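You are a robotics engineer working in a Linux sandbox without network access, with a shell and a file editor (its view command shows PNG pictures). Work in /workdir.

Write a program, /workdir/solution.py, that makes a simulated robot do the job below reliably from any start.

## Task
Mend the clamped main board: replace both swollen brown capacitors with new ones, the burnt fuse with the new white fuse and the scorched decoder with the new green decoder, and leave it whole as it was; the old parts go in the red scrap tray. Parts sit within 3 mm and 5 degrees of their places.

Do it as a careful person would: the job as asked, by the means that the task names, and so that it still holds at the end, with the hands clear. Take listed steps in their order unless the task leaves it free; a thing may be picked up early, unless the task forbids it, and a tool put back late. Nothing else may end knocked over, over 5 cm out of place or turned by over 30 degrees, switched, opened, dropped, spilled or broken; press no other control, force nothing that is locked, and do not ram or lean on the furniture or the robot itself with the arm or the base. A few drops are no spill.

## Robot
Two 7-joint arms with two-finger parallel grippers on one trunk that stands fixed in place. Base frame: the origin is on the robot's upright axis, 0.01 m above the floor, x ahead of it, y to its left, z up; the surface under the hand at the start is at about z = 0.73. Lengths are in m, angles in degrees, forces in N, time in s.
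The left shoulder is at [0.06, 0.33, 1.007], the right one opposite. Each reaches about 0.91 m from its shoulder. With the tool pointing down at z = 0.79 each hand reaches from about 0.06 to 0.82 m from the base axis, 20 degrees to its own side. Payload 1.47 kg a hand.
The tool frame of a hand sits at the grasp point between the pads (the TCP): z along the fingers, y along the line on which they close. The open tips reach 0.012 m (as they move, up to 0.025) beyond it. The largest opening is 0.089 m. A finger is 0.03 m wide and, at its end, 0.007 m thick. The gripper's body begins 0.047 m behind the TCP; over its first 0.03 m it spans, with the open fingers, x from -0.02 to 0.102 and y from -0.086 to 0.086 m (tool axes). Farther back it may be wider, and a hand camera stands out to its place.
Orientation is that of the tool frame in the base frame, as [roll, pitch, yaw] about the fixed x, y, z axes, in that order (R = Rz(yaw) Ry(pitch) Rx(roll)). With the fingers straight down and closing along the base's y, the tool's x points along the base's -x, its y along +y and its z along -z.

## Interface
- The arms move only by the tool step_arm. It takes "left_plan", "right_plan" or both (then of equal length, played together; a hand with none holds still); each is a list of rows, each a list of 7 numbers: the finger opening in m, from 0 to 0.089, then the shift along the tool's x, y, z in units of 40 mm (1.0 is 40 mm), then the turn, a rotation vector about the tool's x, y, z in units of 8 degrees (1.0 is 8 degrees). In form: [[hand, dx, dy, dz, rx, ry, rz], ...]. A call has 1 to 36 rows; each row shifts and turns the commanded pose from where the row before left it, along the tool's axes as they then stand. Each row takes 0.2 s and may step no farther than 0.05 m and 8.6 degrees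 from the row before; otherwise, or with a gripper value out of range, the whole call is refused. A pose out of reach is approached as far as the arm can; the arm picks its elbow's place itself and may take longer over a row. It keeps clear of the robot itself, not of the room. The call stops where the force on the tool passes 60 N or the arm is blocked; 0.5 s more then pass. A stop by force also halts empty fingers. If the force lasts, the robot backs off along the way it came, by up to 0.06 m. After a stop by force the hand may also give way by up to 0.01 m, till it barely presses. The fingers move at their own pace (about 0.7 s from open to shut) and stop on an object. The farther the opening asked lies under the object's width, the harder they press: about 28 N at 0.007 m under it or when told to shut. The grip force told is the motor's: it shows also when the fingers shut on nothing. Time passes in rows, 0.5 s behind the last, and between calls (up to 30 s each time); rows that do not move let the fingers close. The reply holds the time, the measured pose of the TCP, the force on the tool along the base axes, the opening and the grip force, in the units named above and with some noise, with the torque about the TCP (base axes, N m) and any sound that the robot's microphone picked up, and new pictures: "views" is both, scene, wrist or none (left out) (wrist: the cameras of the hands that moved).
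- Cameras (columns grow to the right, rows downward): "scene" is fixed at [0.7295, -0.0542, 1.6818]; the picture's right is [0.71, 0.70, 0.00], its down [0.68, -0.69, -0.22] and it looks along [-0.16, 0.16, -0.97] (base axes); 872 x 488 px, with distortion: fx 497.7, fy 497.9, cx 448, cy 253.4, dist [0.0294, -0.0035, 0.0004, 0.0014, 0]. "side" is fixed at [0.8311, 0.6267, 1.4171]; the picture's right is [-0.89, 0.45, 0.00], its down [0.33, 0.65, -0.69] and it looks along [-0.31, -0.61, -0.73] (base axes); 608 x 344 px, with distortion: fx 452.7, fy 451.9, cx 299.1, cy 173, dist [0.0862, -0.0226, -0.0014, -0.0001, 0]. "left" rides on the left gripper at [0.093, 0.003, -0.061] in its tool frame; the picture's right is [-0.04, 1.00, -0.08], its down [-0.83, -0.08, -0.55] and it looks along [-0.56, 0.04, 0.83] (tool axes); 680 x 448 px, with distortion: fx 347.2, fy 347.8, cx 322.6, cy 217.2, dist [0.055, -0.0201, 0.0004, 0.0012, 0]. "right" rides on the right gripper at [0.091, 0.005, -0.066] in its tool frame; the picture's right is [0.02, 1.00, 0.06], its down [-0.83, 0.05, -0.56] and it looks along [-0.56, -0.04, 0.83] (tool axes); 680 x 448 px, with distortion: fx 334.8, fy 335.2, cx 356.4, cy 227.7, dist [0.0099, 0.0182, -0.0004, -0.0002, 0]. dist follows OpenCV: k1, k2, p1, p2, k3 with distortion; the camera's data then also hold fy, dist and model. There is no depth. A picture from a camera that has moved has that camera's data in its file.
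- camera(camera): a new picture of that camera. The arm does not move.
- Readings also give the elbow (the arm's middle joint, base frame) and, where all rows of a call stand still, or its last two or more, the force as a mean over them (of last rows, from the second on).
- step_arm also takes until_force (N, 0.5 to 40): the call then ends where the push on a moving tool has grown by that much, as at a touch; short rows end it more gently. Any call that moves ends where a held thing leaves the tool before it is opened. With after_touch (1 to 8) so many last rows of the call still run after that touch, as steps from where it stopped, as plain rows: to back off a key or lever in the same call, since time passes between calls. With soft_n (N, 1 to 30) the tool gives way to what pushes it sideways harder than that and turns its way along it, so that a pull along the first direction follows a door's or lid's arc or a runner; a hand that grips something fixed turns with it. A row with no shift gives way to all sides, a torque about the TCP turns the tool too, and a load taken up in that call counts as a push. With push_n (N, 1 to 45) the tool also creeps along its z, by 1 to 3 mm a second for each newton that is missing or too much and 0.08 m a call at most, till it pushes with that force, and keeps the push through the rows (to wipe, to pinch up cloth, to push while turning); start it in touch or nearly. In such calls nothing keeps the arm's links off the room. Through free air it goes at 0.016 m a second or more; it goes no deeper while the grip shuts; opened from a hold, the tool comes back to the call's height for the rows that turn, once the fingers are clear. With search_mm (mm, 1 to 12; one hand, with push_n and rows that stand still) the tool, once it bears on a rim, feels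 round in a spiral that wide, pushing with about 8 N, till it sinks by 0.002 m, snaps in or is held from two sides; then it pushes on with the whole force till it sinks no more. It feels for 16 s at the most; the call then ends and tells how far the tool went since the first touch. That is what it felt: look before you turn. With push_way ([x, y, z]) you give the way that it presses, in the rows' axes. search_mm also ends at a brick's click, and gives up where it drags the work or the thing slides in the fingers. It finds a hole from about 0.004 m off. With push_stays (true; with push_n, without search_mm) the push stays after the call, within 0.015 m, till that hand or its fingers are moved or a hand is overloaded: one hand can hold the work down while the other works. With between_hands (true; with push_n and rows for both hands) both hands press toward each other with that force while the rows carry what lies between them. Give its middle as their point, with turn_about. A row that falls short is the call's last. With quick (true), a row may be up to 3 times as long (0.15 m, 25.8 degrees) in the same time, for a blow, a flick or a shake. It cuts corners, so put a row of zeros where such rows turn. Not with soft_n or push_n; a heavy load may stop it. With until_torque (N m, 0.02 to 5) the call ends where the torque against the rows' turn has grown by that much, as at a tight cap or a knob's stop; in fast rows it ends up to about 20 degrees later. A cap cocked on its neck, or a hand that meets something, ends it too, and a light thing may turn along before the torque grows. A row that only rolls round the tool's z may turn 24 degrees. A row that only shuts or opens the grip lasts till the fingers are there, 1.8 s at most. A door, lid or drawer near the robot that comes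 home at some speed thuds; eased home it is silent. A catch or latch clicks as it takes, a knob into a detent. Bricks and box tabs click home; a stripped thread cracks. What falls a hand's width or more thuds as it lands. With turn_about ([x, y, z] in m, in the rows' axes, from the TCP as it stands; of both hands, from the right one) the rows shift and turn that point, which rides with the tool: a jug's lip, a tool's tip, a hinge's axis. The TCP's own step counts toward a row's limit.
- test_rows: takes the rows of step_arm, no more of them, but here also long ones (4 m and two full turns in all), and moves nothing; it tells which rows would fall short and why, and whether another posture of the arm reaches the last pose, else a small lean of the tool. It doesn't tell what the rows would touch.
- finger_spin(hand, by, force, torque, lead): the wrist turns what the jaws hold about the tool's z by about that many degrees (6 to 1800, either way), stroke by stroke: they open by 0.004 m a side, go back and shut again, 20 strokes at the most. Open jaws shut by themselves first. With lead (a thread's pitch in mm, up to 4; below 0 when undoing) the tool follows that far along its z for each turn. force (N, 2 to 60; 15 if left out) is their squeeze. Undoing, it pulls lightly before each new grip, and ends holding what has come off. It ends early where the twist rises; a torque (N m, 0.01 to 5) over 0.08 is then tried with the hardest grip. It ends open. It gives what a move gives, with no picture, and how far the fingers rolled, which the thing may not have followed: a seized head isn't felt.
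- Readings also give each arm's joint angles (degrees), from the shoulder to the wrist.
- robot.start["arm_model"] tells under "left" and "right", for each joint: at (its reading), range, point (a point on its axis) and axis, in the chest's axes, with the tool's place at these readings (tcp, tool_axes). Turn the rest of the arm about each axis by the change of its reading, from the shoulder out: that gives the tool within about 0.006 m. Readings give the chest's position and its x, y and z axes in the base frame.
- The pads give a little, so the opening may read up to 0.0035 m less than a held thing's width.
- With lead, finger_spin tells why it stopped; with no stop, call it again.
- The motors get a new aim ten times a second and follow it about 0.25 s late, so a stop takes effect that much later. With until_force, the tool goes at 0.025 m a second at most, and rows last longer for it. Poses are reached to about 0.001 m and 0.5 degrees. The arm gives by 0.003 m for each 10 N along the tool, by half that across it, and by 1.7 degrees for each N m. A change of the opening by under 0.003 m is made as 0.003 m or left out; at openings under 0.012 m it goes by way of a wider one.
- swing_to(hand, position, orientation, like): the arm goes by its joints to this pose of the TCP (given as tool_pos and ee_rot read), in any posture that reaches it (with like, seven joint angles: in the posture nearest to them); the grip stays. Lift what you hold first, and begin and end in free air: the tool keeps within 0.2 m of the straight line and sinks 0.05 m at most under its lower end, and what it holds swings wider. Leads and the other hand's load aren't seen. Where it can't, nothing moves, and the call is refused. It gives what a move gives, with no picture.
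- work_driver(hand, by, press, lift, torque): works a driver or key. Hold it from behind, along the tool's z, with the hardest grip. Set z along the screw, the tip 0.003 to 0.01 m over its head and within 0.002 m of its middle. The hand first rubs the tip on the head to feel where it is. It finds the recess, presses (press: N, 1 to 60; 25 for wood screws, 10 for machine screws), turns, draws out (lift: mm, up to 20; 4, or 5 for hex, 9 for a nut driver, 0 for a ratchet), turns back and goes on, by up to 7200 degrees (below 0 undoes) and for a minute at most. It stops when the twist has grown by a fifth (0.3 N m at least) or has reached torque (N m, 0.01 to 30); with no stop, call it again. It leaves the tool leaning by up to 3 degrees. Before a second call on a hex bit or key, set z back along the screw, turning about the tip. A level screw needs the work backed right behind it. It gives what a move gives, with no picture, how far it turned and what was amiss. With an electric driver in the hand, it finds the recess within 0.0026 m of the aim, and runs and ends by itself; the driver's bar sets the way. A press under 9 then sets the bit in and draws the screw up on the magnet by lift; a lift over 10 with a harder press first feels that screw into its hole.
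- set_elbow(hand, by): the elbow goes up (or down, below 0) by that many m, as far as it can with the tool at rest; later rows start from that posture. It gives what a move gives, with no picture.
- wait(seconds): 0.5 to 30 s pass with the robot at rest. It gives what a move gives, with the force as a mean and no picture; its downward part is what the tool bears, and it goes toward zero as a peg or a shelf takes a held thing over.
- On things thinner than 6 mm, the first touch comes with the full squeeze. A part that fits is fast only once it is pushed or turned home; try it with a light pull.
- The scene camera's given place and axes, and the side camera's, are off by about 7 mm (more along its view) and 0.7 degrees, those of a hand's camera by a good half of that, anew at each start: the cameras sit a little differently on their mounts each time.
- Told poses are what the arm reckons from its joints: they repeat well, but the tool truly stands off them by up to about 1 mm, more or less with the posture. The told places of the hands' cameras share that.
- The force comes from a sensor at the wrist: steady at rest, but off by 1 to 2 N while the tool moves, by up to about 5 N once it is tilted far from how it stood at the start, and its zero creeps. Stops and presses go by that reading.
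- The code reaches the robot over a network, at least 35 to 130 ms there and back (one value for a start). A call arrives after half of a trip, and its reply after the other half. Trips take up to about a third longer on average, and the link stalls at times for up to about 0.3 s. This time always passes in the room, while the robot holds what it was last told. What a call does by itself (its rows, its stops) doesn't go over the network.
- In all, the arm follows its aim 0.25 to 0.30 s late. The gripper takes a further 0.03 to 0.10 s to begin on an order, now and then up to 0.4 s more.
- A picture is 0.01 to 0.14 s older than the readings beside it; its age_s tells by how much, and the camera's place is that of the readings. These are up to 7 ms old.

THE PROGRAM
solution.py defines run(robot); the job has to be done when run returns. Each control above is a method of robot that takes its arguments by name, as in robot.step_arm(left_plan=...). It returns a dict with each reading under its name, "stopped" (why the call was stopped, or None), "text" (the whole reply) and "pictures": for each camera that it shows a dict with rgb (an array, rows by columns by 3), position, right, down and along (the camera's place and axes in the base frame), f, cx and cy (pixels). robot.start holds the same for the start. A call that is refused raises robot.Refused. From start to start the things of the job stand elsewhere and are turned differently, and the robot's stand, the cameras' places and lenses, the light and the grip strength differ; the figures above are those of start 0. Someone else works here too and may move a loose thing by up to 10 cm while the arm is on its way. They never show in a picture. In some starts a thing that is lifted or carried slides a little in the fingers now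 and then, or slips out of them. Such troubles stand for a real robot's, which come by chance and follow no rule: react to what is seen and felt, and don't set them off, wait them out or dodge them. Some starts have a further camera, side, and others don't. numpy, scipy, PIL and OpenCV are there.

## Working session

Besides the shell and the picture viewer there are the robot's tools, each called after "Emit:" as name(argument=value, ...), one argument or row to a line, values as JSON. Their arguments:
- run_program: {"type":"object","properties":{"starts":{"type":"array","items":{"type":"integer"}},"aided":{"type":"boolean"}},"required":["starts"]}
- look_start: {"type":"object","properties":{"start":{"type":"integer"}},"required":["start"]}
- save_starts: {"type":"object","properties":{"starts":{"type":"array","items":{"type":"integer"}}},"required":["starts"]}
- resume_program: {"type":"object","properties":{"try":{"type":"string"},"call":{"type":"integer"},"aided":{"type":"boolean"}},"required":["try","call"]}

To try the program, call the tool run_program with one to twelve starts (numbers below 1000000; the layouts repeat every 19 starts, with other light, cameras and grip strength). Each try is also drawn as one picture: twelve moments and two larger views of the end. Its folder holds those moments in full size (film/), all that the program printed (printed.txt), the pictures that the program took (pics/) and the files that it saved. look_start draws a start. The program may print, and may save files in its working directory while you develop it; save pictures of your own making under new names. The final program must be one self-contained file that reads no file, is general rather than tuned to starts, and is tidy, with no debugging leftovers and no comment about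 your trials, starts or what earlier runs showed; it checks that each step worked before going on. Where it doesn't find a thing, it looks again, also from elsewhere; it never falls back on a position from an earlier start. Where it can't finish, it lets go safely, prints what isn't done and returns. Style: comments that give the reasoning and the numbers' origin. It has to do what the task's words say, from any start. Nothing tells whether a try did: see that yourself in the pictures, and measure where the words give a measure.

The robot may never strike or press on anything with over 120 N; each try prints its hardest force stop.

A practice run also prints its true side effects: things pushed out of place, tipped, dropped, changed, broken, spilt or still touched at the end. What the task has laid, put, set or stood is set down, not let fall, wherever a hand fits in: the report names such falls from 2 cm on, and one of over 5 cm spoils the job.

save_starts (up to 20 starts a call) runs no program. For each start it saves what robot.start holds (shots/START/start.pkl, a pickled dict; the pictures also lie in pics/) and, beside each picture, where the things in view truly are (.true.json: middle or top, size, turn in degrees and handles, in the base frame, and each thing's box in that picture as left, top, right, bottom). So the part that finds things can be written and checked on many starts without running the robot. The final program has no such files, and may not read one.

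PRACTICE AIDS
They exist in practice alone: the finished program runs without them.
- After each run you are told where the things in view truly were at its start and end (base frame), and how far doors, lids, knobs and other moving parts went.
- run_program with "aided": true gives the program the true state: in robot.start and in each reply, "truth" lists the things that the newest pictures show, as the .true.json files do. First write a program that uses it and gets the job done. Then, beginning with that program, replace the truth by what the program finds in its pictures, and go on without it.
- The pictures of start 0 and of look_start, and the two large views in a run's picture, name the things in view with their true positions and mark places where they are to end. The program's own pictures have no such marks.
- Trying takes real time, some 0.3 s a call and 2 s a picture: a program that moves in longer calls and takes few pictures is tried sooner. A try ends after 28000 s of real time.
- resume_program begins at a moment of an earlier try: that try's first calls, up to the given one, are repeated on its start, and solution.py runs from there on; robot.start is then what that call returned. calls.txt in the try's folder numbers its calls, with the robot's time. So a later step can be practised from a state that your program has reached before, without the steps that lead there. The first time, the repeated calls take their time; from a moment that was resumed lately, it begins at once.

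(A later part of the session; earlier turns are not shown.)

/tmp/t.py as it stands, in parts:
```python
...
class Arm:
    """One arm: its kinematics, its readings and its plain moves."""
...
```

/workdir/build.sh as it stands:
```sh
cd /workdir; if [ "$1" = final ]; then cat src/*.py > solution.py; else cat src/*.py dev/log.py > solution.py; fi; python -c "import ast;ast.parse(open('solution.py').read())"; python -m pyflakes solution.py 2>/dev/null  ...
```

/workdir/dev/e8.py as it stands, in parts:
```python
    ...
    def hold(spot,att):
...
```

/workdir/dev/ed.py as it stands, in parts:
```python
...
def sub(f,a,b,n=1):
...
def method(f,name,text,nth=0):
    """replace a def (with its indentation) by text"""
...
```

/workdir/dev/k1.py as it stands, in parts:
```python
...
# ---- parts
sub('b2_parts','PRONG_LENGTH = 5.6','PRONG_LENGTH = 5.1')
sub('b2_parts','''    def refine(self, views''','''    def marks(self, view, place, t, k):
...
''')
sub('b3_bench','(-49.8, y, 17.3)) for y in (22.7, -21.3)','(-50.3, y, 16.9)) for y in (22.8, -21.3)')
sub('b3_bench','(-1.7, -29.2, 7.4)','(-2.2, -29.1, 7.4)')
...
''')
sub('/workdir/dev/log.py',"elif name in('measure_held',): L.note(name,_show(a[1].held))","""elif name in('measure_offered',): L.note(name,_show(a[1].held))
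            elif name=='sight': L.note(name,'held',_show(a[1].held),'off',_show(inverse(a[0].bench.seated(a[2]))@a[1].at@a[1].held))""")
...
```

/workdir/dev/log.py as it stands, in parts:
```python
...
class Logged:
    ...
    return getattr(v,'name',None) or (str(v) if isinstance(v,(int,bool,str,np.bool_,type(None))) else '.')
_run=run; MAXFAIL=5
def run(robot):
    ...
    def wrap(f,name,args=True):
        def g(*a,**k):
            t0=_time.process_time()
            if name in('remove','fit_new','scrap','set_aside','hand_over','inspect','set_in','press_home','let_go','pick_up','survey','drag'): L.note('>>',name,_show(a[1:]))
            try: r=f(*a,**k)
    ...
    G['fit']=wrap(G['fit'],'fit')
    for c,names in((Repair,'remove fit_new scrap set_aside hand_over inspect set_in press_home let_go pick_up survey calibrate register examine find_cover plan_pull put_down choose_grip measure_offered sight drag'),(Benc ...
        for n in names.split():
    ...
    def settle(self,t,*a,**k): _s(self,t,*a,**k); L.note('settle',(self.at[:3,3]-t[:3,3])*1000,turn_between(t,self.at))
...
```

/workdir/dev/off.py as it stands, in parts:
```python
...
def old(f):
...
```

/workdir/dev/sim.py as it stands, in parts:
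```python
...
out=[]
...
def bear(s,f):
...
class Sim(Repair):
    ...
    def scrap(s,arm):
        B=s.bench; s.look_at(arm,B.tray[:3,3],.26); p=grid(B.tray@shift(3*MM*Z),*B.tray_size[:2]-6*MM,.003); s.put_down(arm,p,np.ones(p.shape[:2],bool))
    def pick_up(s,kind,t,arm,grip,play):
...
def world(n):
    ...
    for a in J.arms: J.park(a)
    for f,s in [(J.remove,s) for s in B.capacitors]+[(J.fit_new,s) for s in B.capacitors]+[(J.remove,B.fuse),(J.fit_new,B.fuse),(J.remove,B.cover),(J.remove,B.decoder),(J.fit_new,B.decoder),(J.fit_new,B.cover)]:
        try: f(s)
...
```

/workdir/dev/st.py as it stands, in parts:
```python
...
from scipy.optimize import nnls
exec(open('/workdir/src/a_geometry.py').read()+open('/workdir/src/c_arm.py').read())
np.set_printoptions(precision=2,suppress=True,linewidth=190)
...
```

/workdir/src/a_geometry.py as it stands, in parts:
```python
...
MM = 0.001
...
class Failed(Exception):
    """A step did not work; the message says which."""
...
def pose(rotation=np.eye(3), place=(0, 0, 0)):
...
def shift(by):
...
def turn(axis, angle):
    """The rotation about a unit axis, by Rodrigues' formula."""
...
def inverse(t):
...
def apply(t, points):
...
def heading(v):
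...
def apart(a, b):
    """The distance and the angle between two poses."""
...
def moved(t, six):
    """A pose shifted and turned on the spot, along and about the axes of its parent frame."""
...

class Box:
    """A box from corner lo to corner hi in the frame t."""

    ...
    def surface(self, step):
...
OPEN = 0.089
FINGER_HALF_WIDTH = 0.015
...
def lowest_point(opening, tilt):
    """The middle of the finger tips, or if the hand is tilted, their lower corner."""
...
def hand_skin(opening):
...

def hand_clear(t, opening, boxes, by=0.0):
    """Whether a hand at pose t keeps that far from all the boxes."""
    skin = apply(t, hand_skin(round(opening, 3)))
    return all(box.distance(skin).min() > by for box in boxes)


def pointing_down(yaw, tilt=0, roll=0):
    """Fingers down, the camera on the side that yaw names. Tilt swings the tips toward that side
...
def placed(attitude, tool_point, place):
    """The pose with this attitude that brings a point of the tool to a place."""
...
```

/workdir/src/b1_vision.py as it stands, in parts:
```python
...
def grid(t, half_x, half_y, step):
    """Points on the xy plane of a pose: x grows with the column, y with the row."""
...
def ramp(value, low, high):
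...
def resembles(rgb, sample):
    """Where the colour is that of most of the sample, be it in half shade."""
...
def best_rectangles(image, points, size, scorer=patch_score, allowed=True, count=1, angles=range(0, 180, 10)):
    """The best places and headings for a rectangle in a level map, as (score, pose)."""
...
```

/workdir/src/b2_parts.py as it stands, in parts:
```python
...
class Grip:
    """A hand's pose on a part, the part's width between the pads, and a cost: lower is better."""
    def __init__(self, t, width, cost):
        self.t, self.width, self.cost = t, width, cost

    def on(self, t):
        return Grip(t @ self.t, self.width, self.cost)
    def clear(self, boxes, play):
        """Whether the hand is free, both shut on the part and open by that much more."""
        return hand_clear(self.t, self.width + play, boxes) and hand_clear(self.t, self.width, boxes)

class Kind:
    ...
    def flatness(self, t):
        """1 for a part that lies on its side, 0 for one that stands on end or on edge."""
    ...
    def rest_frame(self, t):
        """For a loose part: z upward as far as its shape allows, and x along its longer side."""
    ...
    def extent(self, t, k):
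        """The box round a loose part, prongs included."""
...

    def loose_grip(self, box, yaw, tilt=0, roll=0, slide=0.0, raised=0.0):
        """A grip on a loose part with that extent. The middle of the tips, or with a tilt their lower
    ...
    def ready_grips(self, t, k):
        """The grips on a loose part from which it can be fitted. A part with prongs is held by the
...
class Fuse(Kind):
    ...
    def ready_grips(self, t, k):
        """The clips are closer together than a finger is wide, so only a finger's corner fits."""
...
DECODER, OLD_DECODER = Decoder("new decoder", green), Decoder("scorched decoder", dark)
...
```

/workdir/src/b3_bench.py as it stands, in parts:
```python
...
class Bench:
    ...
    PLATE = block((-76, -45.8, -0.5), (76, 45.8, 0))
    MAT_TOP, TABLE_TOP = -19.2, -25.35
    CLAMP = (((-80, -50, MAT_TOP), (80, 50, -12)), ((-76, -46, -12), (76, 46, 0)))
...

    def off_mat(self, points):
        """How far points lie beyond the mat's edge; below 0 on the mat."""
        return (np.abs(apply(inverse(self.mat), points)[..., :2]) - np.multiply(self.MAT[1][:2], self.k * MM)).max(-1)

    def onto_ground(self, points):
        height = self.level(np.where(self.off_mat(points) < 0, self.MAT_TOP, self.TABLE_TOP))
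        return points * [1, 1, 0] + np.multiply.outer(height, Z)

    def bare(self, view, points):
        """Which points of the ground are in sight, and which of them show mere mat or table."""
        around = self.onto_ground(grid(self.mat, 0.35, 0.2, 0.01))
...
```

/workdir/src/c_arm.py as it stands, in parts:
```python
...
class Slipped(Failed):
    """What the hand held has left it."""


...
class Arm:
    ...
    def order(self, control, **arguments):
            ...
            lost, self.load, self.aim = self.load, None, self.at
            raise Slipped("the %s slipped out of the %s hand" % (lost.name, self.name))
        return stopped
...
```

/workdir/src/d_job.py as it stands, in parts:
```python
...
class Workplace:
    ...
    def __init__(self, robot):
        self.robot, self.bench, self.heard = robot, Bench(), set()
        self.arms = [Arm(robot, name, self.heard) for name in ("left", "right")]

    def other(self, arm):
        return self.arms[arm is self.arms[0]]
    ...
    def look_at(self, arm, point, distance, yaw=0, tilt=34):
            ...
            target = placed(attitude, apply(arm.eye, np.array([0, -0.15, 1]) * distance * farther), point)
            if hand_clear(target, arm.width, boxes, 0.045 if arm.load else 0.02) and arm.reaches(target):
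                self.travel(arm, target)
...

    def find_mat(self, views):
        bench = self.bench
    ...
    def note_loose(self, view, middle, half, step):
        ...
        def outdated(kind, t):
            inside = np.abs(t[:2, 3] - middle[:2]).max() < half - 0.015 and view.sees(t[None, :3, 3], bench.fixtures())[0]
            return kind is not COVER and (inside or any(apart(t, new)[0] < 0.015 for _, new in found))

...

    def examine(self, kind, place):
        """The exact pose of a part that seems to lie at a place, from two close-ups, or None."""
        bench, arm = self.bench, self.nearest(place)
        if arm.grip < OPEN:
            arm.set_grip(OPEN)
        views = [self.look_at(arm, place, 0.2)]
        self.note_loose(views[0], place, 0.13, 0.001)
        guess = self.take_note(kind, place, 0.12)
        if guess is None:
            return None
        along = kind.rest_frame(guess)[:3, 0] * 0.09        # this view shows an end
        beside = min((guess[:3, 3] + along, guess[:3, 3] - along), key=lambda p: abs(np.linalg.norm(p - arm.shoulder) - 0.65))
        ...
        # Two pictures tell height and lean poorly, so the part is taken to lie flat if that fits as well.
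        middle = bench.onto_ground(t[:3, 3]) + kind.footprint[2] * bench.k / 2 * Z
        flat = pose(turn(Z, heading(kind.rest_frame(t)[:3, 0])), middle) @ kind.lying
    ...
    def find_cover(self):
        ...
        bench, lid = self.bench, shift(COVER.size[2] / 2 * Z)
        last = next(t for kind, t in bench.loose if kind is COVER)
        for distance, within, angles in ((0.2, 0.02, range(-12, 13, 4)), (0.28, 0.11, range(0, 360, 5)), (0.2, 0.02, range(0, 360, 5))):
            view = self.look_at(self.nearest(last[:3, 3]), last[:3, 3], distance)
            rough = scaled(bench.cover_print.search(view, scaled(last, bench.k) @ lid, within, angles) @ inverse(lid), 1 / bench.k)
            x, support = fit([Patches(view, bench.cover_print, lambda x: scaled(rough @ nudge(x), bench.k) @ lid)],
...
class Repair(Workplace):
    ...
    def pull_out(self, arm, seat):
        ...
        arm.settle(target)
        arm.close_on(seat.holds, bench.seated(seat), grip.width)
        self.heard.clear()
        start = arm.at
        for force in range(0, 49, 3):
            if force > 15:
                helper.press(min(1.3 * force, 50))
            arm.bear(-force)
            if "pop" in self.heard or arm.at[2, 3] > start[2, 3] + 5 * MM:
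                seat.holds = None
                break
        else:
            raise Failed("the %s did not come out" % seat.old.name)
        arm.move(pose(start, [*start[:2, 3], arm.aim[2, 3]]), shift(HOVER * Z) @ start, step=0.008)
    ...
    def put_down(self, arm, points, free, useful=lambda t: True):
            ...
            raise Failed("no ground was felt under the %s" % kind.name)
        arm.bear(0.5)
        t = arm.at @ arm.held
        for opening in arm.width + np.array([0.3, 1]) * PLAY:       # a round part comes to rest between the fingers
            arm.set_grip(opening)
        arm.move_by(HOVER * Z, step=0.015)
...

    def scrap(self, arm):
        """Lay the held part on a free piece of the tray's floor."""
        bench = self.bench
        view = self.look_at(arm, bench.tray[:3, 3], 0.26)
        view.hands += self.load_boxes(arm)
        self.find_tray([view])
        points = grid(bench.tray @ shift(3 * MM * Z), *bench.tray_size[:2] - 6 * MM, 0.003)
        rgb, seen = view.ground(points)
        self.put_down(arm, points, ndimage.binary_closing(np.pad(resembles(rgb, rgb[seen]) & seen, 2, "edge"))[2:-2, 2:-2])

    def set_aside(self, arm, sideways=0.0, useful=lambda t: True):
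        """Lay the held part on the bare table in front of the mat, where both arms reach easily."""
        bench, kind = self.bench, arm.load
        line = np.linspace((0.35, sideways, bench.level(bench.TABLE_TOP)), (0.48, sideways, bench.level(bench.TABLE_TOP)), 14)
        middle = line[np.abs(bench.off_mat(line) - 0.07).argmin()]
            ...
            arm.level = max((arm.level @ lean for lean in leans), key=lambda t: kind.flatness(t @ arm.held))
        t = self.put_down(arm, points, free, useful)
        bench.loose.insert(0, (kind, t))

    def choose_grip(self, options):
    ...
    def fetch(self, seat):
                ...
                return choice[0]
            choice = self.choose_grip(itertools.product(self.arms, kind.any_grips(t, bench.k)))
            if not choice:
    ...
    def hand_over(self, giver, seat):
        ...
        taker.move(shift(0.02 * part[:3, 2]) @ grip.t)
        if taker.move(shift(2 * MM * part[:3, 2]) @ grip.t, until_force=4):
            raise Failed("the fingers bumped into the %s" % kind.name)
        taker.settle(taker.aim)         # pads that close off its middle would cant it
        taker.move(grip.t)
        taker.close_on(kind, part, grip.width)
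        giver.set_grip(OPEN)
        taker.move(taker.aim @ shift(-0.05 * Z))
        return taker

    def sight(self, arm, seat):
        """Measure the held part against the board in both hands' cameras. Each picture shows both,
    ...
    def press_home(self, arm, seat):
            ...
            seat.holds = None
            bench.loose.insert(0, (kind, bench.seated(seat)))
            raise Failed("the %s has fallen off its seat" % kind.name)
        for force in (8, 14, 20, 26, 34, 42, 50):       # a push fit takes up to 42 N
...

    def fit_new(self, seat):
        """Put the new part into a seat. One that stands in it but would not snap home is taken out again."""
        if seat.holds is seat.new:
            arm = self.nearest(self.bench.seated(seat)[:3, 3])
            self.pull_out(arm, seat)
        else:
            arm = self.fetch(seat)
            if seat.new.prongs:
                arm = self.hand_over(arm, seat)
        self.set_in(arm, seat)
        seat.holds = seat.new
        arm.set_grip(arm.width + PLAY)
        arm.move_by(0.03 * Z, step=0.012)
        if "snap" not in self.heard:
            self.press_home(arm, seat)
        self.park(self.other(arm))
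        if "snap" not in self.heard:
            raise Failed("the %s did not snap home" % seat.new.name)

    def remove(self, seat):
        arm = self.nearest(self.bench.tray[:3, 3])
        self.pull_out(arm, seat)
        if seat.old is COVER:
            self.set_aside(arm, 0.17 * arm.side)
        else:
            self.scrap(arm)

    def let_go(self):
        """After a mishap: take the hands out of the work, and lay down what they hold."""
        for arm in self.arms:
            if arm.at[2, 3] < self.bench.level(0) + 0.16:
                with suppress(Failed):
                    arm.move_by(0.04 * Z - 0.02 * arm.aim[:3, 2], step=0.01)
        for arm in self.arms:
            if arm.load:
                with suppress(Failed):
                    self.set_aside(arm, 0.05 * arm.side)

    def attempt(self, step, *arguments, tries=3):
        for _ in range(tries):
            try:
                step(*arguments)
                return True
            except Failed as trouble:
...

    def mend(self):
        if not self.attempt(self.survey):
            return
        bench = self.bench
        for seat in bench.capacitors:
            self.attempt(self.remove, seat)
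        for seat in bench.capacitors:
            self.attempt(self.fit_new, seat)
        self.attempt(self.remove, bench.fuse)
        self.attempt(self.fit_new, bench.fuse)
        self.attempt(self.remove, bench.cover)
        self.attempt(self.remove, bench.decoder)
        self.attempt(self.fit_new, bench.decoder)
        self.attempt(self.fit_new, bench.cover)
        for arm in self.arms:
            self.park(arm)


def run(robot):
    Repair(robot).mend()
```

View /workdir/pics/m.png

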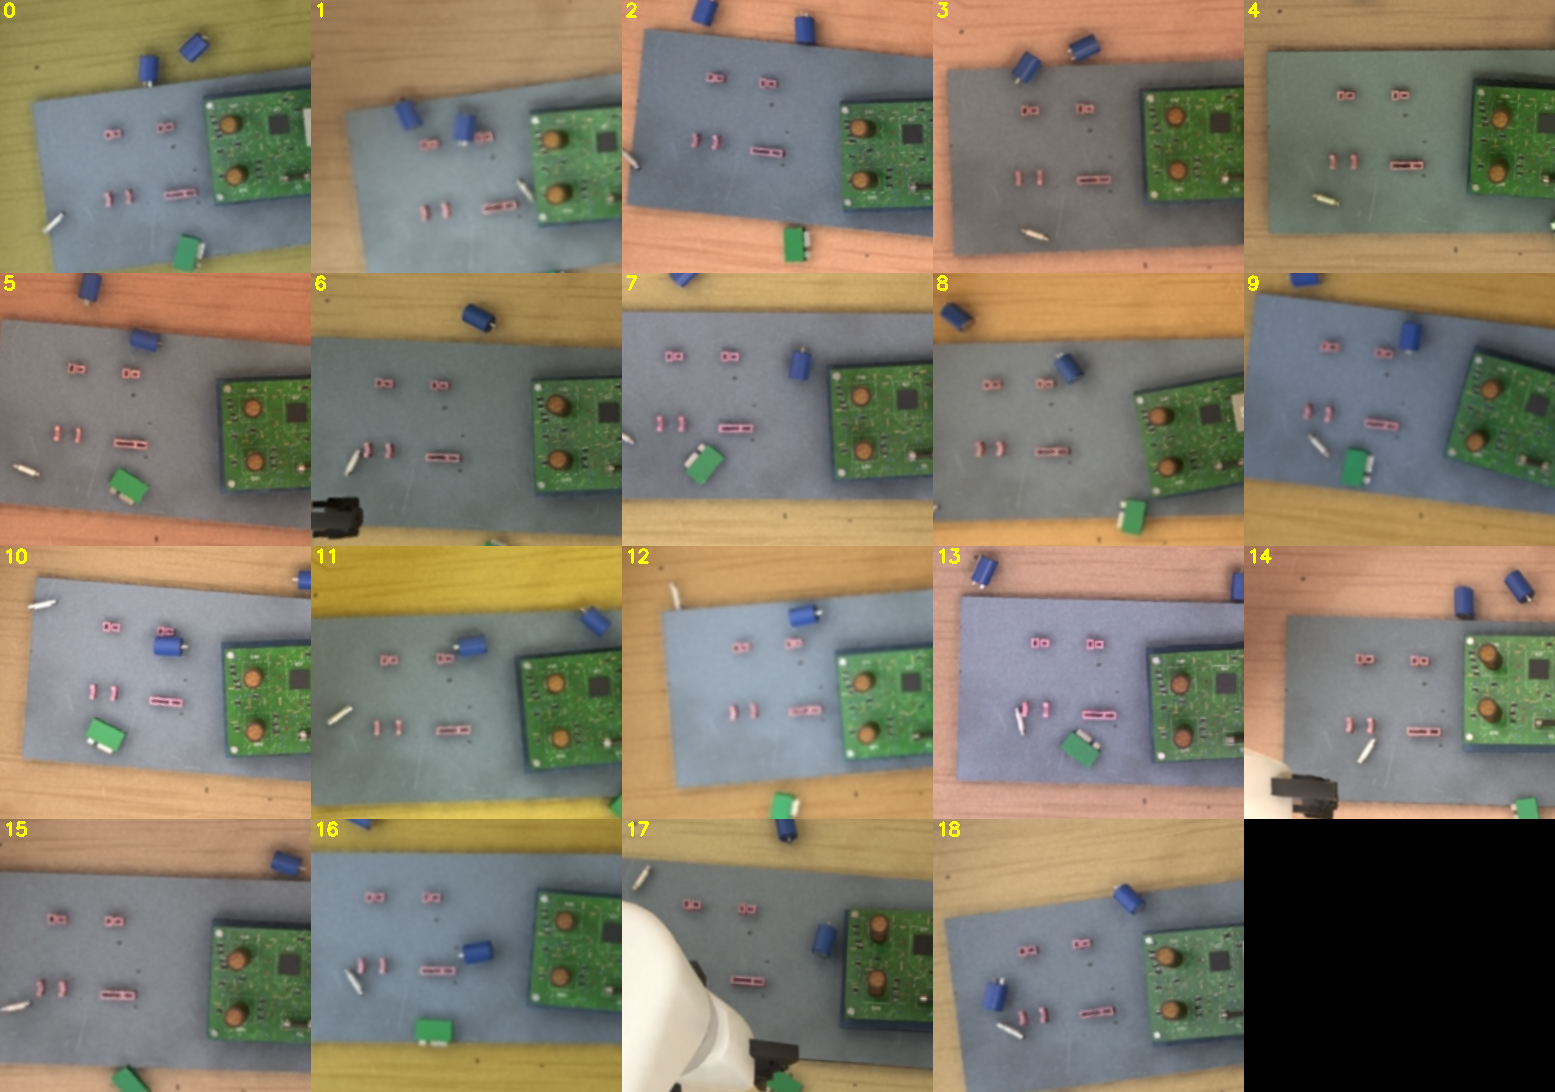

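```bash
cd /workdir/dev; cat > /tmp/e1.py <<'E'
import sys; sys.path.insert(0,'/workdir/dev')
from ed import *
# ---- grips
method('b2_parts','loose_grip','''
    def loose_grip(self, box, yaw, tilt=0, roll=0, slide=0.0, raised=0.0, skew=0):
        """A grip on a loose part with that extent. The middle of the tips, or with a tilt their lower
        corner, lies `slide` from its middle toward the camera, and `reach` less `raised` below it."""
        across, width = pointing_down(yaw + skew, 0, roll), 2 * box.half[1 - yaw // 90 % 2]
        hand = placed(across @ turn(Y, tilt), lowest_point(width, tilt), apply(across, [slide, 0, self.reach * MM - raised]))
        return Grip(box.t @ hand, width, (abs(tilt) + abs(roll) + 3 * abs(skew)) / 40 + (abs(slide) + 3 * raised) / 0.02)
''')
method('b2_parts','any_grips','''
    def any_grips(self, t, k, skews=(0,)):
        """All ways to lift a loose part; its prongs, or a fuse's ends, give the poorest hold. Pads
        that close askew turn the part to suit them, as long as it fits between them when open."""
        box = self.extent(t, k)
        for yaw, skew, tilt, raised in itertools.product((0, 90, 180, 270), skews, (0, -20, -10, 10, 20, 40), (0, 0.5, 0.8)):
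            farthest = max(box.half[yaw // 90 % 2] - 6 * MM + (0 if tilt else FINGER_HALF_WIDTH - MM), 0)
            rolls = (0, -15, 15, -30, 30) if self.round and self.flatness(t) > 0.7 and not yaw % 180 else (0,)
            for roll, slide in itertools.product(rolls, np.unique(np.linspace(-farthest, farthest, 5))):
                grip = self.loose_grip(box, yaw, tilt, roll, slide, raised * self.reach * MM, skew)
                grip.cost += 1.5 * (abs(grip.t[:3, 1] @ t[:3, 2 if self.prongs else 0]) > 0.7)
                grip.around = [box] if skew else []
                yield grip
''')
sub('b2_parts','''        self.t, self.width, self.cost = t, width, cost
''','''        self.t, self.width, self.cost = t, width, cost
        self.around = []        # boxes that the open fingers have to pass
''')
sub('b2_parts','hand_clear(self.t, self.width + play, boxes)','hand_clear(self.t, self.width + play, self.around + boxes)')
method('a_geometry','hand_clear','''
def hand_clear(t, opening, boxes, by=0.0):
    """Whether a hand at pose t keeps that far from all the boxes. A few points are tried first."""
    skin = apply(t, hand_skin(round(opening, 3)))
    return all(box.distance(points).min() > by for points in (skin[::17], skin) for box in boxes)
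''')
# ---- bench
method('b3_bench','off_mat','''
    def off_mat(self, points):
        return beyond(self.mat, np.multiply(self.MAT[1][:2], self.k * MM), points)

    def over_board(self, points):
        return beyond(self.board, self.PLATE.max(0)[:2] * self.k, points) < 0

    def in_tray(self, points):
        return beyond(self.tray, self.tray_size[:2], points) < -4 * MM
''')
method('b3_bench','onto_ground','''
    def onto_ground(self, points):
        height = np.select([self.over_board(points), self.in_tray(points), self.off_mat(points) < 0],
                           [0, self.TRAY_FLOOR, self.MAT_TOP], self.TABLE_TOP)
        return points * [1, 1, 0] + np.multiply.outer(self.level(height), Z)
''')
sub('b3_bench','MAT_TOP, TABLE_TOP = -19.2, -25.35','TRAY_FLOOR, MAT_TOP, TABLE_TOP = -16.8, -19.2, -25.35')
sub('a_geometry','''class Box:''','''def beyond(t, half, points):
    """How far points lie beyond the edge of a rectangle about pose t; below 0 over it."""
    return (np.abs(apply(inverse(t), points)[..., :2]) - half).max(-1)


class Box:''')
open('/workdir/src/b3_bench.py','a').write('''
    def spot_fallen(self, kind, view, earlier, earlier_board):
        """Likely poses of a part that has fallen since an earlier picture from the same place. This
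        needs no colour of its own, so it also serves for old parts, and on the board or in the tray."""
        ground = self.onto_ground(grid(shift(self.board[:3, 3]), 0.3, 0.5, 0.0012))
        points = ground + kind.footprint[2] * self.k / 2 * Z
        crept = np.where(self.over_board(points)[..., None], apply(earlier_board @ inverse(self.board), points), points)
        emptied = [seat.old.box(self.seated(seat), self.k) for seat in self.seats if seat.old is kind and not seat.holds]
        (now, seen), (then, seen_then) = view.ground(points, self.on_board() + emptied), earlier.ground(crept)
        now, then = np.log(now + 20), np.log(then + 20)
        now -= np.median(now - then, (0, 1))
        near = np.ones((3, 3))      # the camera comes back to within a pixel
        change = np.maximum(now - cv2.dilate(then, near), cv2.erode(then, near) - now).max(-1)
        found = best_rectangles(ramp(change, 0.06, 0.2) * (seen & seen_then), points, kind.footprint[:2] * self.k, count=3)
        return [t @ kind.lying for score, t in found if score > 0.2]
''')
# ---- finding
sub('d_job','return kind is not COVER and (inside','return kind in (CAPACITOR, DECODER, FUSE) and (inside')
sub('d_job','''    def examine(self, kind, place):
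        """The exact pose of a part that seems to lie at a place, from two close-ups, or None."""
        bench, arm = self.bench, self.nearest(place)
''','''    def examine(self, kind, guess, by_colour=True):
        """The exact pose of a part that seems to lie at a guessed pose, from two close-ups, or None.
        One that is known by its colour is also found if it has been moved."""
        bench, place = self.bench, guess[:3, 3]
        arm = self.nearest(place)
''')
sub('d_job','''        self.note_loose(views[0], place, 0.13, 0.001)
        guess = self.take_note(kind, place, 0.12)
        if guess is None:
            return None
''','''        if by_colour:
            self.note_loose(views[0], place, 0.13, 0.001)
            guess = self.take_note(kind, place, 0.12)
            if guess is None:
                return None
''')
method('d_job','find','''
    def take_stock(self):
        """Keep a picture of the board and the tray, so that a part that falls later shows as a change."""
        view = self.overview(self.nearest(self.bench.tray[:3, 3]), 0.02, 0.08)
        self.register(self.bench.fuse, view)
        self.stock = view, self.bench.board

    def guesses(self, kind):
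        """Where to look for a loose part, as (pose, whether its colour shows it there): where one
        was last seen, then where something has changed, then all over the bench."""
        bench, (left, right) = self.bench, self.arms
        new = kind in (CAPACITOR, DECODER, FUSE)
        yield from [(t, new) for other, t in bench.loose if other is kind][:3]
        earlier = self.stock
        self.take_stock()
        view, self.stock = self.stock[0], earlier
        for t in bench.spot_fallen(kind, view, *earlier):
            yield t, new and not (bench.over_board(t[:3, 3]) or bench.in_tray(t[:3, 3]))
        for arm, x, y in ((left, 0.07, 0.18), (right, 0.07, 0.18), (left, -0.12, 0.05), (right, 0.14, -0.05)) * new:
            view = self.overview(arm, x, y)
            self.note_loose(view, view.t[:3, 3] + 0.35 * view.t[:3, 2], 0.33, 0.0014)
            yield from [(t, True) for other, t in bench.loose if other is kind][:3]

    def find(self, kind):
        """The exact pose of a loose part, which is taken off the list."""
        if kind is COVER:
            return self.find_cover()
        for guess, by_colour in self.guesses(kind):
            t = self.examine(kind, guess, by_colour)
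            if t is not None:
                self.take_note(kind, t[:3, 3], 0.012)
                return t
        raise Failed("no %s was found" % kind.name)
''')
sub('d_job','''        self.arms = [Arm(robot, name, self.heard) for name in ("left", "right")]
''','''        self.arms = [Arm(robot, name, self.heard) for name in ("left", "right")]
        self.stock = None       # a picture from before the present step, and the board's pose in it
''')
method('d_job','fetch','''
    def fetch(self, kind, t, ready):
        """Pick up a loose part from pose t with a grip that ready(pose) chooses, and give that arm. A
        part that lies too far, too close to something or the wrong way round is first laid out."""
        for _ in range(3):
            choice = ready(t)
            if choice:
                self.pick_up(kind, t, *choice)
                return choice[0]
            for skews in ((0,), (-12, 12), (-25, 25)):
                choice = choice or self.choose_grip(itertools.product(self.arms, kind.any_grips(t, self.bench.k, skews)))
            if not choice:
                break
            self.pick_up(kind, t, *choice)
            self.set_aside(choice[0], 0.05 * choice[0].side, lambda t: kind.flatness(t) < 0.98 or ready(t, 0.6))
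            t = self.find(kind)
        self.bench.loose.append((kind, t))
        raise Failed("the %s cannot be gripped where it lies" % kind.name)

    def fetch_new(self, seat):
        """Pick up the part for a seat, in a grip from which it can be fitted, and give that arm."""
        bench, kind = self.bench, seat.new
        fitters = {arm: list(itertools.islice(self.seat_grips(arm, seat), 4)) for arm in self.arms}

        def ready(t, most_strain=2.0):
            if kind is COVER:
                options = [(arm, grip.on(t)) for arm in self.arms for grip in fitters[arm]]
            else:
                options = [(arm, grip) for arm in self.arms for grip in kind.ready_grips(t, bench.k)
                           if fitters[self.other(arm) if kind.prongs else arm] and kind.flatness(t) > 0.7]
            for arm, grip in options:
                fitter = self.other(arm) if kind.prongs else arm
                grip.cost += fitters[fitter][0].cost + fitter.strain(bench.seated(seat) @ fitters[fitter][0].t)
            return self.choose_grip((arm, grip) for arm, grip in options if arm.strain(grip.t) < most_strain)

        arm = self.fetch(kind, self.find(kind), ready)
        return self.hand_over(arm, seat) if kind.prongs else arm
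''')
method('d_job','fit_new','''
    def fit_new(self, seat):
        """Put the new part into a seat. One that stands in it but would not snap home is taken out again."""
        if seat.holds:
            arm = self.nearest(self.bench.seated(seat)[:3, 3])
            self.pull_out(arm, seat)
        else:
            arm = self.fetch_new(seat)
        try:
            self.set_in(arm, seat)
        except Slipped as slip:
            if apart(slip.t, self.bench.seated(seat))[0] > 0.012:       # else it may stand in the seat's mouth
                raise
        seat.holds = seat.new
        arm.set_grip(arm.width + PLAY)
        arm.move_by(0.03 * Z, step=0.012)
        if "snap" not in self.heard:
            self.press_home(arm, seat)
        if "snap" not in self.heard:
            raise Failed("the %s did not snap home" % seat.new.name)
''')
method('d_job','remove','''
    def remove(self, seat):
        """Take the old part out of a seat, or up from where it has fallen, and lay it in the tray."""
        bench, kind = self.bench, seat.old
        arm = self.nearest(bench.tray[:3, 3])
        if seat.holds:
            self.pull_out(arm, seat)
        else:
            t = self.find(kind)
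            if bench.in_tray(t[:3, 3]):
                return
            self.fetch(kind, t, lambda t, *_: self.choose_grip((arm, grip) for grip in kind.any_grips(t, bench.k)))
        self.scrap(arm)

    def uncover(self, seat):
        """Take the cover off and stand it on the table. One that has fallen is picked up and stood there, too."""
        arm = self.nearest(self.bench.seated(seat)[:3, 3])
        if seat.holds:
            self.pull_out(arm, seat)
        else:
            arm = self.fetch_new(seat)
        self.set_aside(arm, 0.17 * arm.side)
''')
method('d_job','scrap','''
    def scrap(self, arm):
        """Lay the held part on a free piece of the tray's floor, and see that the tray was still there."""
        bench, kind = self.bench, arm.load
        view = self.look_at_tray(arm)
        points = grid(bench.tray @ shift(3 * MM * Z), *bench.tray_size[:2] - 6 * MM, 0.003)
        rgb, seen = view.ground(points)
        free = ndimage.binary_closing(np.pad(resembles(rgb, rgb[seen]) & seen, 2, "edge"))[2:-2, 2:-2]
        t = self.put_down(arm, points, free)
        self.look_at_tray(arm)
        if not bench.in_tray(t[:3, 3]):
            raise Failed("the %s has missed the tray" % kind.name)
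        self.take_note(kind, t[:3, 3], 0.012)
''')
sub('d_job','''    def find_mat(self''','''    def look_at_tray(self, arm):
        """Bring the tray's pose up to date and give a picture of it."""
        for distance in (0.26, 0.36):
            view = self.look_at(arm, self.bench.tray[:3, 3], distance)
            view.hands += self.load_boxes(arm)
            with suppress(Failed):
                self.find_tray([view])
                return view
        raise Failed("the scrap tray was not found again")

    def find_mat(self''')
sub('d_job','''        t = self.put_down(arm, points, free, useful)
        bench.loose.insert(0, (kind, t))
''','''        self.put_down(arm, points, free, useful)
''')
sub('d_job','''        t = arm.at @ arm.held
        for opening''','''        t = arm.at @ arm.held
        bench.loose.insert(0, (kind, t))
        for opening''')
sub('d_job','''        arm.close_on(seat.holds, bench.seated(seat), grip.width)
''','''        kind, seat.holds = seat.holds, None         # if the fingers close on nothing, the seat is empty
        arm.close_on(kind, bench.seated(seat), grip.width)
        seat.holds = kind
''')
sub('d_job','''did not come out" % seat.old.name)''','''did not come out" % kind.name)''')
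sub('d_job','''            bench.loose.insert(0, (kind, bench.seated(seat)))
            raise Failed("the %s has fallen off its seat" % kind.name)''','''            raise Slipped(kind, top)''')
sub('c_arm','''    """What the hand held has left it."""
''','''    """A part of this kind has got away at pose t."""

    def __init__(self, kind, t):
        super().__init__("the %s has slipped away" % kind.name)
        self.kind, self.t = kind, t
''')
sub('c_arm','''raise Slipped("the %s slipped out of the %s hand" % (lost.name, self.name))''','''raise Slipped(lost, self.at @ self.held)''')
method('d_job','let_go','''
    def let_go(self):
        """Take the hands out of the work, lay down what they hold, and park them."""
        for arm in self.arms:
            if arm.at[2, 3] < self.bench.level(0) + 0.06:
                with suppress(Failed):
                    arm.move_by(0.02 * Z, step=0.005, until_force=8)
                    if arm.load and arm.force[2] < arm.tare[2] - 6:      # the part is still fast in its seat
                        arm.relax()
                        arm.set_grip(arm.width + PLAY)
        for arm in sorted(self.arms, key=lambda arm: bool(arm.load)) * 2:
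            with suppress(Failed):
                if arm.load:
                    self.set_aside(arm, 0.05 * arm.side)
                self.park(arm)
''')
method('d_job','attempt','''
    def attempt(self, step, *arguments):
        """Try a step up to five times, clearing up after each mishap. True if it worked."""
        for _ in range(5):
            try:
                step(*arguments)
                return True
            except (Failed, ValueError, np.linalg.LinAlgError) as trouble:       # the last two: nothing in a picture
                print("Trouble:", trouble)
                if isinstance(trouble, Slipped) and trouble.kind is COVER and not self.bench.cover.holds:
                    self.bench.loose.append((COVER, trouble.t))
                self.let_go()
        return False
''')
method('d_job','mend','''
    def mend(self):
        """Do the steps in the task's order, each only if those it rests on are done. Gives what is not done."""
        if not self.attempt(self.survey):
            return ["everything: the bench could not be made out"]
        bench, undone = self.bench, []

        def do(step, seat, what, possible=True):
            if not (possible and self.attempt(self.take_stock) and self.attempt(step, seat)):
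                undone.append(what)

        def replace(seats, possible=True):
            for seat in seats:
                do(self.remove, seat, "scrapping the " + seat.old.name, possible)
            for seat in seats:
                do(self.fit_new, seat, "fitting the " + seat.new.name, not seat.holds)

        replace(bench.capacitors)
        replace([bench.fuse])
        do(self.uncover, bench.cover, "setting the shield cover aside")
        uncovered = not bench.cover.holds
        replace([bench.decoder], uncovered)
        if uncovered:
            do(self.fit_new, bench.cover, "putting the shield cover back")
        return undone
''')
method('d_job','run','''
def run(robot):
    repair = Repair(robot)
    undone = repair.mend()
    repair.let_go()
    print("Not done: " + "; ".join(undone) if undone else "The board is mended.")
''')
E
python /tmp/e1.py; echo >> ../src/d_job.py; tail -c 200 ../src/d_job.py | od -c | tail -3
cat > a5.py <<'E'
from sim import *
rng=np.random.default_rng(int(sys.argv[1])); res={}
for n in (1,8,11):
    J=world(n); B=J.bench; B.loose=[]
    for s in B.capacitors: s.holds=CAPACITOR
    for kind in (CAPACITOR,FUSE,DECODER):
        c=0
        while c<5:
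            p=apply(B.mat,[rng.uniform(-.3,.15),rng.uniform(-.1,.1),0])
            if B.over_board(p): continue
            t=pose(turn(Z,rng.uniform(0,360)),B.onto_ground(p)+kind.footprint[2]*B.k/2*Z)@kind.lying
            pts=kind.extent(t,B.k).surface(.003); d=min(b.distance(pts).min() for b in B.fixtures())
            if not 0<d<.004: continue
            c+=1; t0=time.time(); ch=None
            for i,sk in enumerate(((0,),(-12,12),(-25,25))):
                ch=J.choose_grip(itertools.product(J.arms,kind.any_grips(t,B.k,sk)))
                if ch: break
            res.setdefault(kind.name,[]).append('%dp%d(%ds)'%(i,ch[2]/MM,time.time()-t0) if ch else 'NONE%s%d(%ds)'%(np.int32(apply(inverse(B.board),p)/B.k/MM)[:2],heading(kind.rest_frame(inverse(B.board)@t)[:3,0])%180,time.time()-t0))
for k,v in res.items(): print(k,*v)
E
python a5.py 1 & python a5.py 2; wait
```

```text
0000260   T   h   e       b   o   a   r   d       i   s       m   e   n
0000300   d   e   d   .   "   )  \n  \n
0000310
new capacitor 0p14(0s) 0p14(0s) 0p14(0s) 0p14(0s) 0p14(0s) 0p14(0s) 0p14(0s) 0p14(0s) 0p14(0s) 0p14(0s) 0p14(0s) 0p14(0s) 0p14(0s) 0p14(0s) 0p14(0s)
new fuse 0p14(0s) 0p8(0s) 0p14(0s) 0p8(1s) 0p14(0s) 0p14(0s) 0p14(0s) 0p14(0s) 0p5(1s) 0p14(0s) 0p14(0s) 0p14(0s) 0p14(0s) 0p14(0s) 0p14(0s)
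new decoder 0p14(0s) 0p14(0s) 0p14(0s) 0p14(0s) 0p14(0s) 0p14(0s) 0p14(0s) 0p14(0s) 0p14(0s) 0p14(0s) 0p14(0s) 0p14(0s) 0p14(0s) 0p14(0s) 0p14(0s)
new capacitor 0p14(0s) 0p14(0s) 0p14(0s) 0p14(0s) 0p14(0s) 0p14(0s) 0p14(0s) 0p14(0s) 0p14(0s) 0p14(0s) 0p14(0s) 0p14(0s) 0p14(0s) 0p14(0s) 0p14(0s)
new fuse 0p14(0s) 0p14(0s) 0p14(0s) 0p8(0s) 0p14(0s) 0p14(0s) 0p14(0s) 0p8(1s) 0p8(1s) 0p14(0s) 0p14(0s) 0p14(0s) 0p5(0s) 0p14(0s) 0p8(0s)
new decoder 0p14(0s) 0p14(0s) 0p14(0s) 0p14(0s) 0p14(0s) 0p14(0s) 0p14(0s) 0p14(0s) 0p14(0s) 0p14(0s) 0p14(0s) 0p14(0s) 0p14(0s) 0p8(0s) 0p14(0s)
```

```bash
cd /workdir/dev; cat > /tmp/e1.py <<'E'
import sys; sys.path.insert(0,'/workdir/dev')
from ed import *
method('d_job','let_go','''
    def let_go(self):
        """Take the hands out of the work, lay down what they hold, and park them."""
        bench = self.bench
        for arm in sorted(self.arms, key=lambda arm: not arm.load):
            with suppress(Failed):
                if arm.load and any(seat.holds is arm.load and apart(arm.at @ arm.held, bench.seated(seat))[0] < 0.01
                                    for seat in bench.seats):       # the part is still fast in its seat
                    arm.relax()
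                    arm.set_grip(arm.width + PLAY)
                if arm.at[2, 3] < bench.level(0) + 0.06:
                    arm.move_by(0.02 * Z, step=0.005, loaded=True)
                    arm.aim = arm.at
        for arm in sorted(self.arms, key=lambda arm: bool(arm.load)) * 2:
            with suppress(Failed):
                if arm.load:
                    self.set_aside(arm, 0.05 * arm.side)
                self.park(arm)
''')
sub('d_job','''        try:
            self.set_in(arm, seat)
        except Slipped as slip:
            if apart(slip.t, self.bench.seated(seat))[0] > 0.012:       # else it may stand in the seat's mouth
                raise
''','''        self.heard.clear()
        try:
            self.set_in(arm, seat)
        except Failed as trouble:
            in_mouth = isinstance(trouble, Slipped) and apart(trouble.t, self.bench.seated(seat))[0] < 0.012
            if not in_mouth and "snap" not in self.heard:
                raise
''')
sub('d_job','''        last = next(t for kind, t in bench.loose if kind is COVER)
''','''        last = next((t for kind, t in bench.loose if kind is COVER), bench.seated(bench.cover))
''')
sub('d_job','''            view = self.look_at(self.nearest(last[:3, 3]), last[:3, 3], distance)
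''','''            last = pose(turn(Z, heading(last[:3, 0])), bench.onto_ground(last[:3, 3]) + lid[:3, 3] * bench.k)
            view = self.look_at(self.nearest(last[:3, 3]), last[:3, 3], distance)
''')
sub('d_job','''        arm.bear(0.5)
''','''        if arm.at[2, 3] > t[2, 3] + 0.018:
            raise Failed("something lies in the way of the %s" % kind.name)
        arm.bear(0.5)
''')
sub('d_job','''        if taker.move(shift(2 * MM * part[:3, 2]) @ grip.t, until_force=4):
            raise Failed("the fingers bumped into the %s" % kind.name)
        taker.settle(taker.aim)         # pads that close off its middle would cant it
        taker.move(grip.t)
        taker.close_on(kind, part, grip.width)
        giver.set_grip(OPEN)
        taker.move(taker.aim @ shift(-0.05 * Z))
''','''        try:
            if taker.move(shift(2 * MM * part[:3, 2]) @ grip.t, until_force=4):
                raise Failed("the fingers bumped into the %s" % kind.name)
            taker.settle(taker.aim)         # pads that close off its middle would cant it
            taker.move(grip.t)
            taker.close_on(kind, part, grip.width)
            giver.set_grip(OPEN)
        finally:
            taker.move(taker.aim @ shift(-0.05 * Z))
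''')
sub('/workdir/dev/log.py',"if name in('remove',","if name in('remove','uncover',")
sub('/workdir/dev/log.py',"'remove fit_new","'remove uncover fit_new")
sub('/workdir/dev/log.py',"(Bench,'spot_loose')","(Bench,'spot_loose spot_fallen')")
sub('/workdir/dev/log.py',"MAXFAIL=5","MAXFAIL=6")
sub('/workdir/dev/sim.py',"(J.remove,B.cover)","(J.uncover,B.cover)")
sub('/workdir/dev/sim.py',"s.put_down(arm,p,np.ones(p.shape[:2],bool))","s.put_down(arm,p,np.ones(p.shape[:2],bool)); B.loose.pop(0)")
s=open('/workdir/src/d_job.py').read().rstrip('\n')+'\n'; open('/workdir/src/d_job.py','w').write(s)
E
python /tmp/e1.py; python sim.py 90 1 & python sim.py 90 16; wait; cd ..; sh build.sh
```

```text
16 1.32 cap:l(p14) >r y24 t0 d14 W[az-99 ze49 169] | cap:l(p14) >r y24 t0 d14 W[az-97 ze49 169] | fus:l(p8) >l y-95 t39 d4 W[az-34 ze45 199] | dec:l(p14) >r y84 t0 d11 W[az-89 ze44 170] | cov:r(p14) >r y-5 t0 d18 W[az-92 ze69 239] | 18
1 1.31 cap:l(p14) >r y33 t0 d14 W[az-89 ze45 199] | cap:l(p5) >r y33 t0 d14 W[az-86 ze45 199] | FAIL(the new fuse cannot be gripped where it lies) | dec:r(p14) dec:l(p14) >r y93 t0 d12 W[az-81 ze45 200] | cov:r(p14) >r y3 t0 d17 W[az-83 ze75 239] | 22
```

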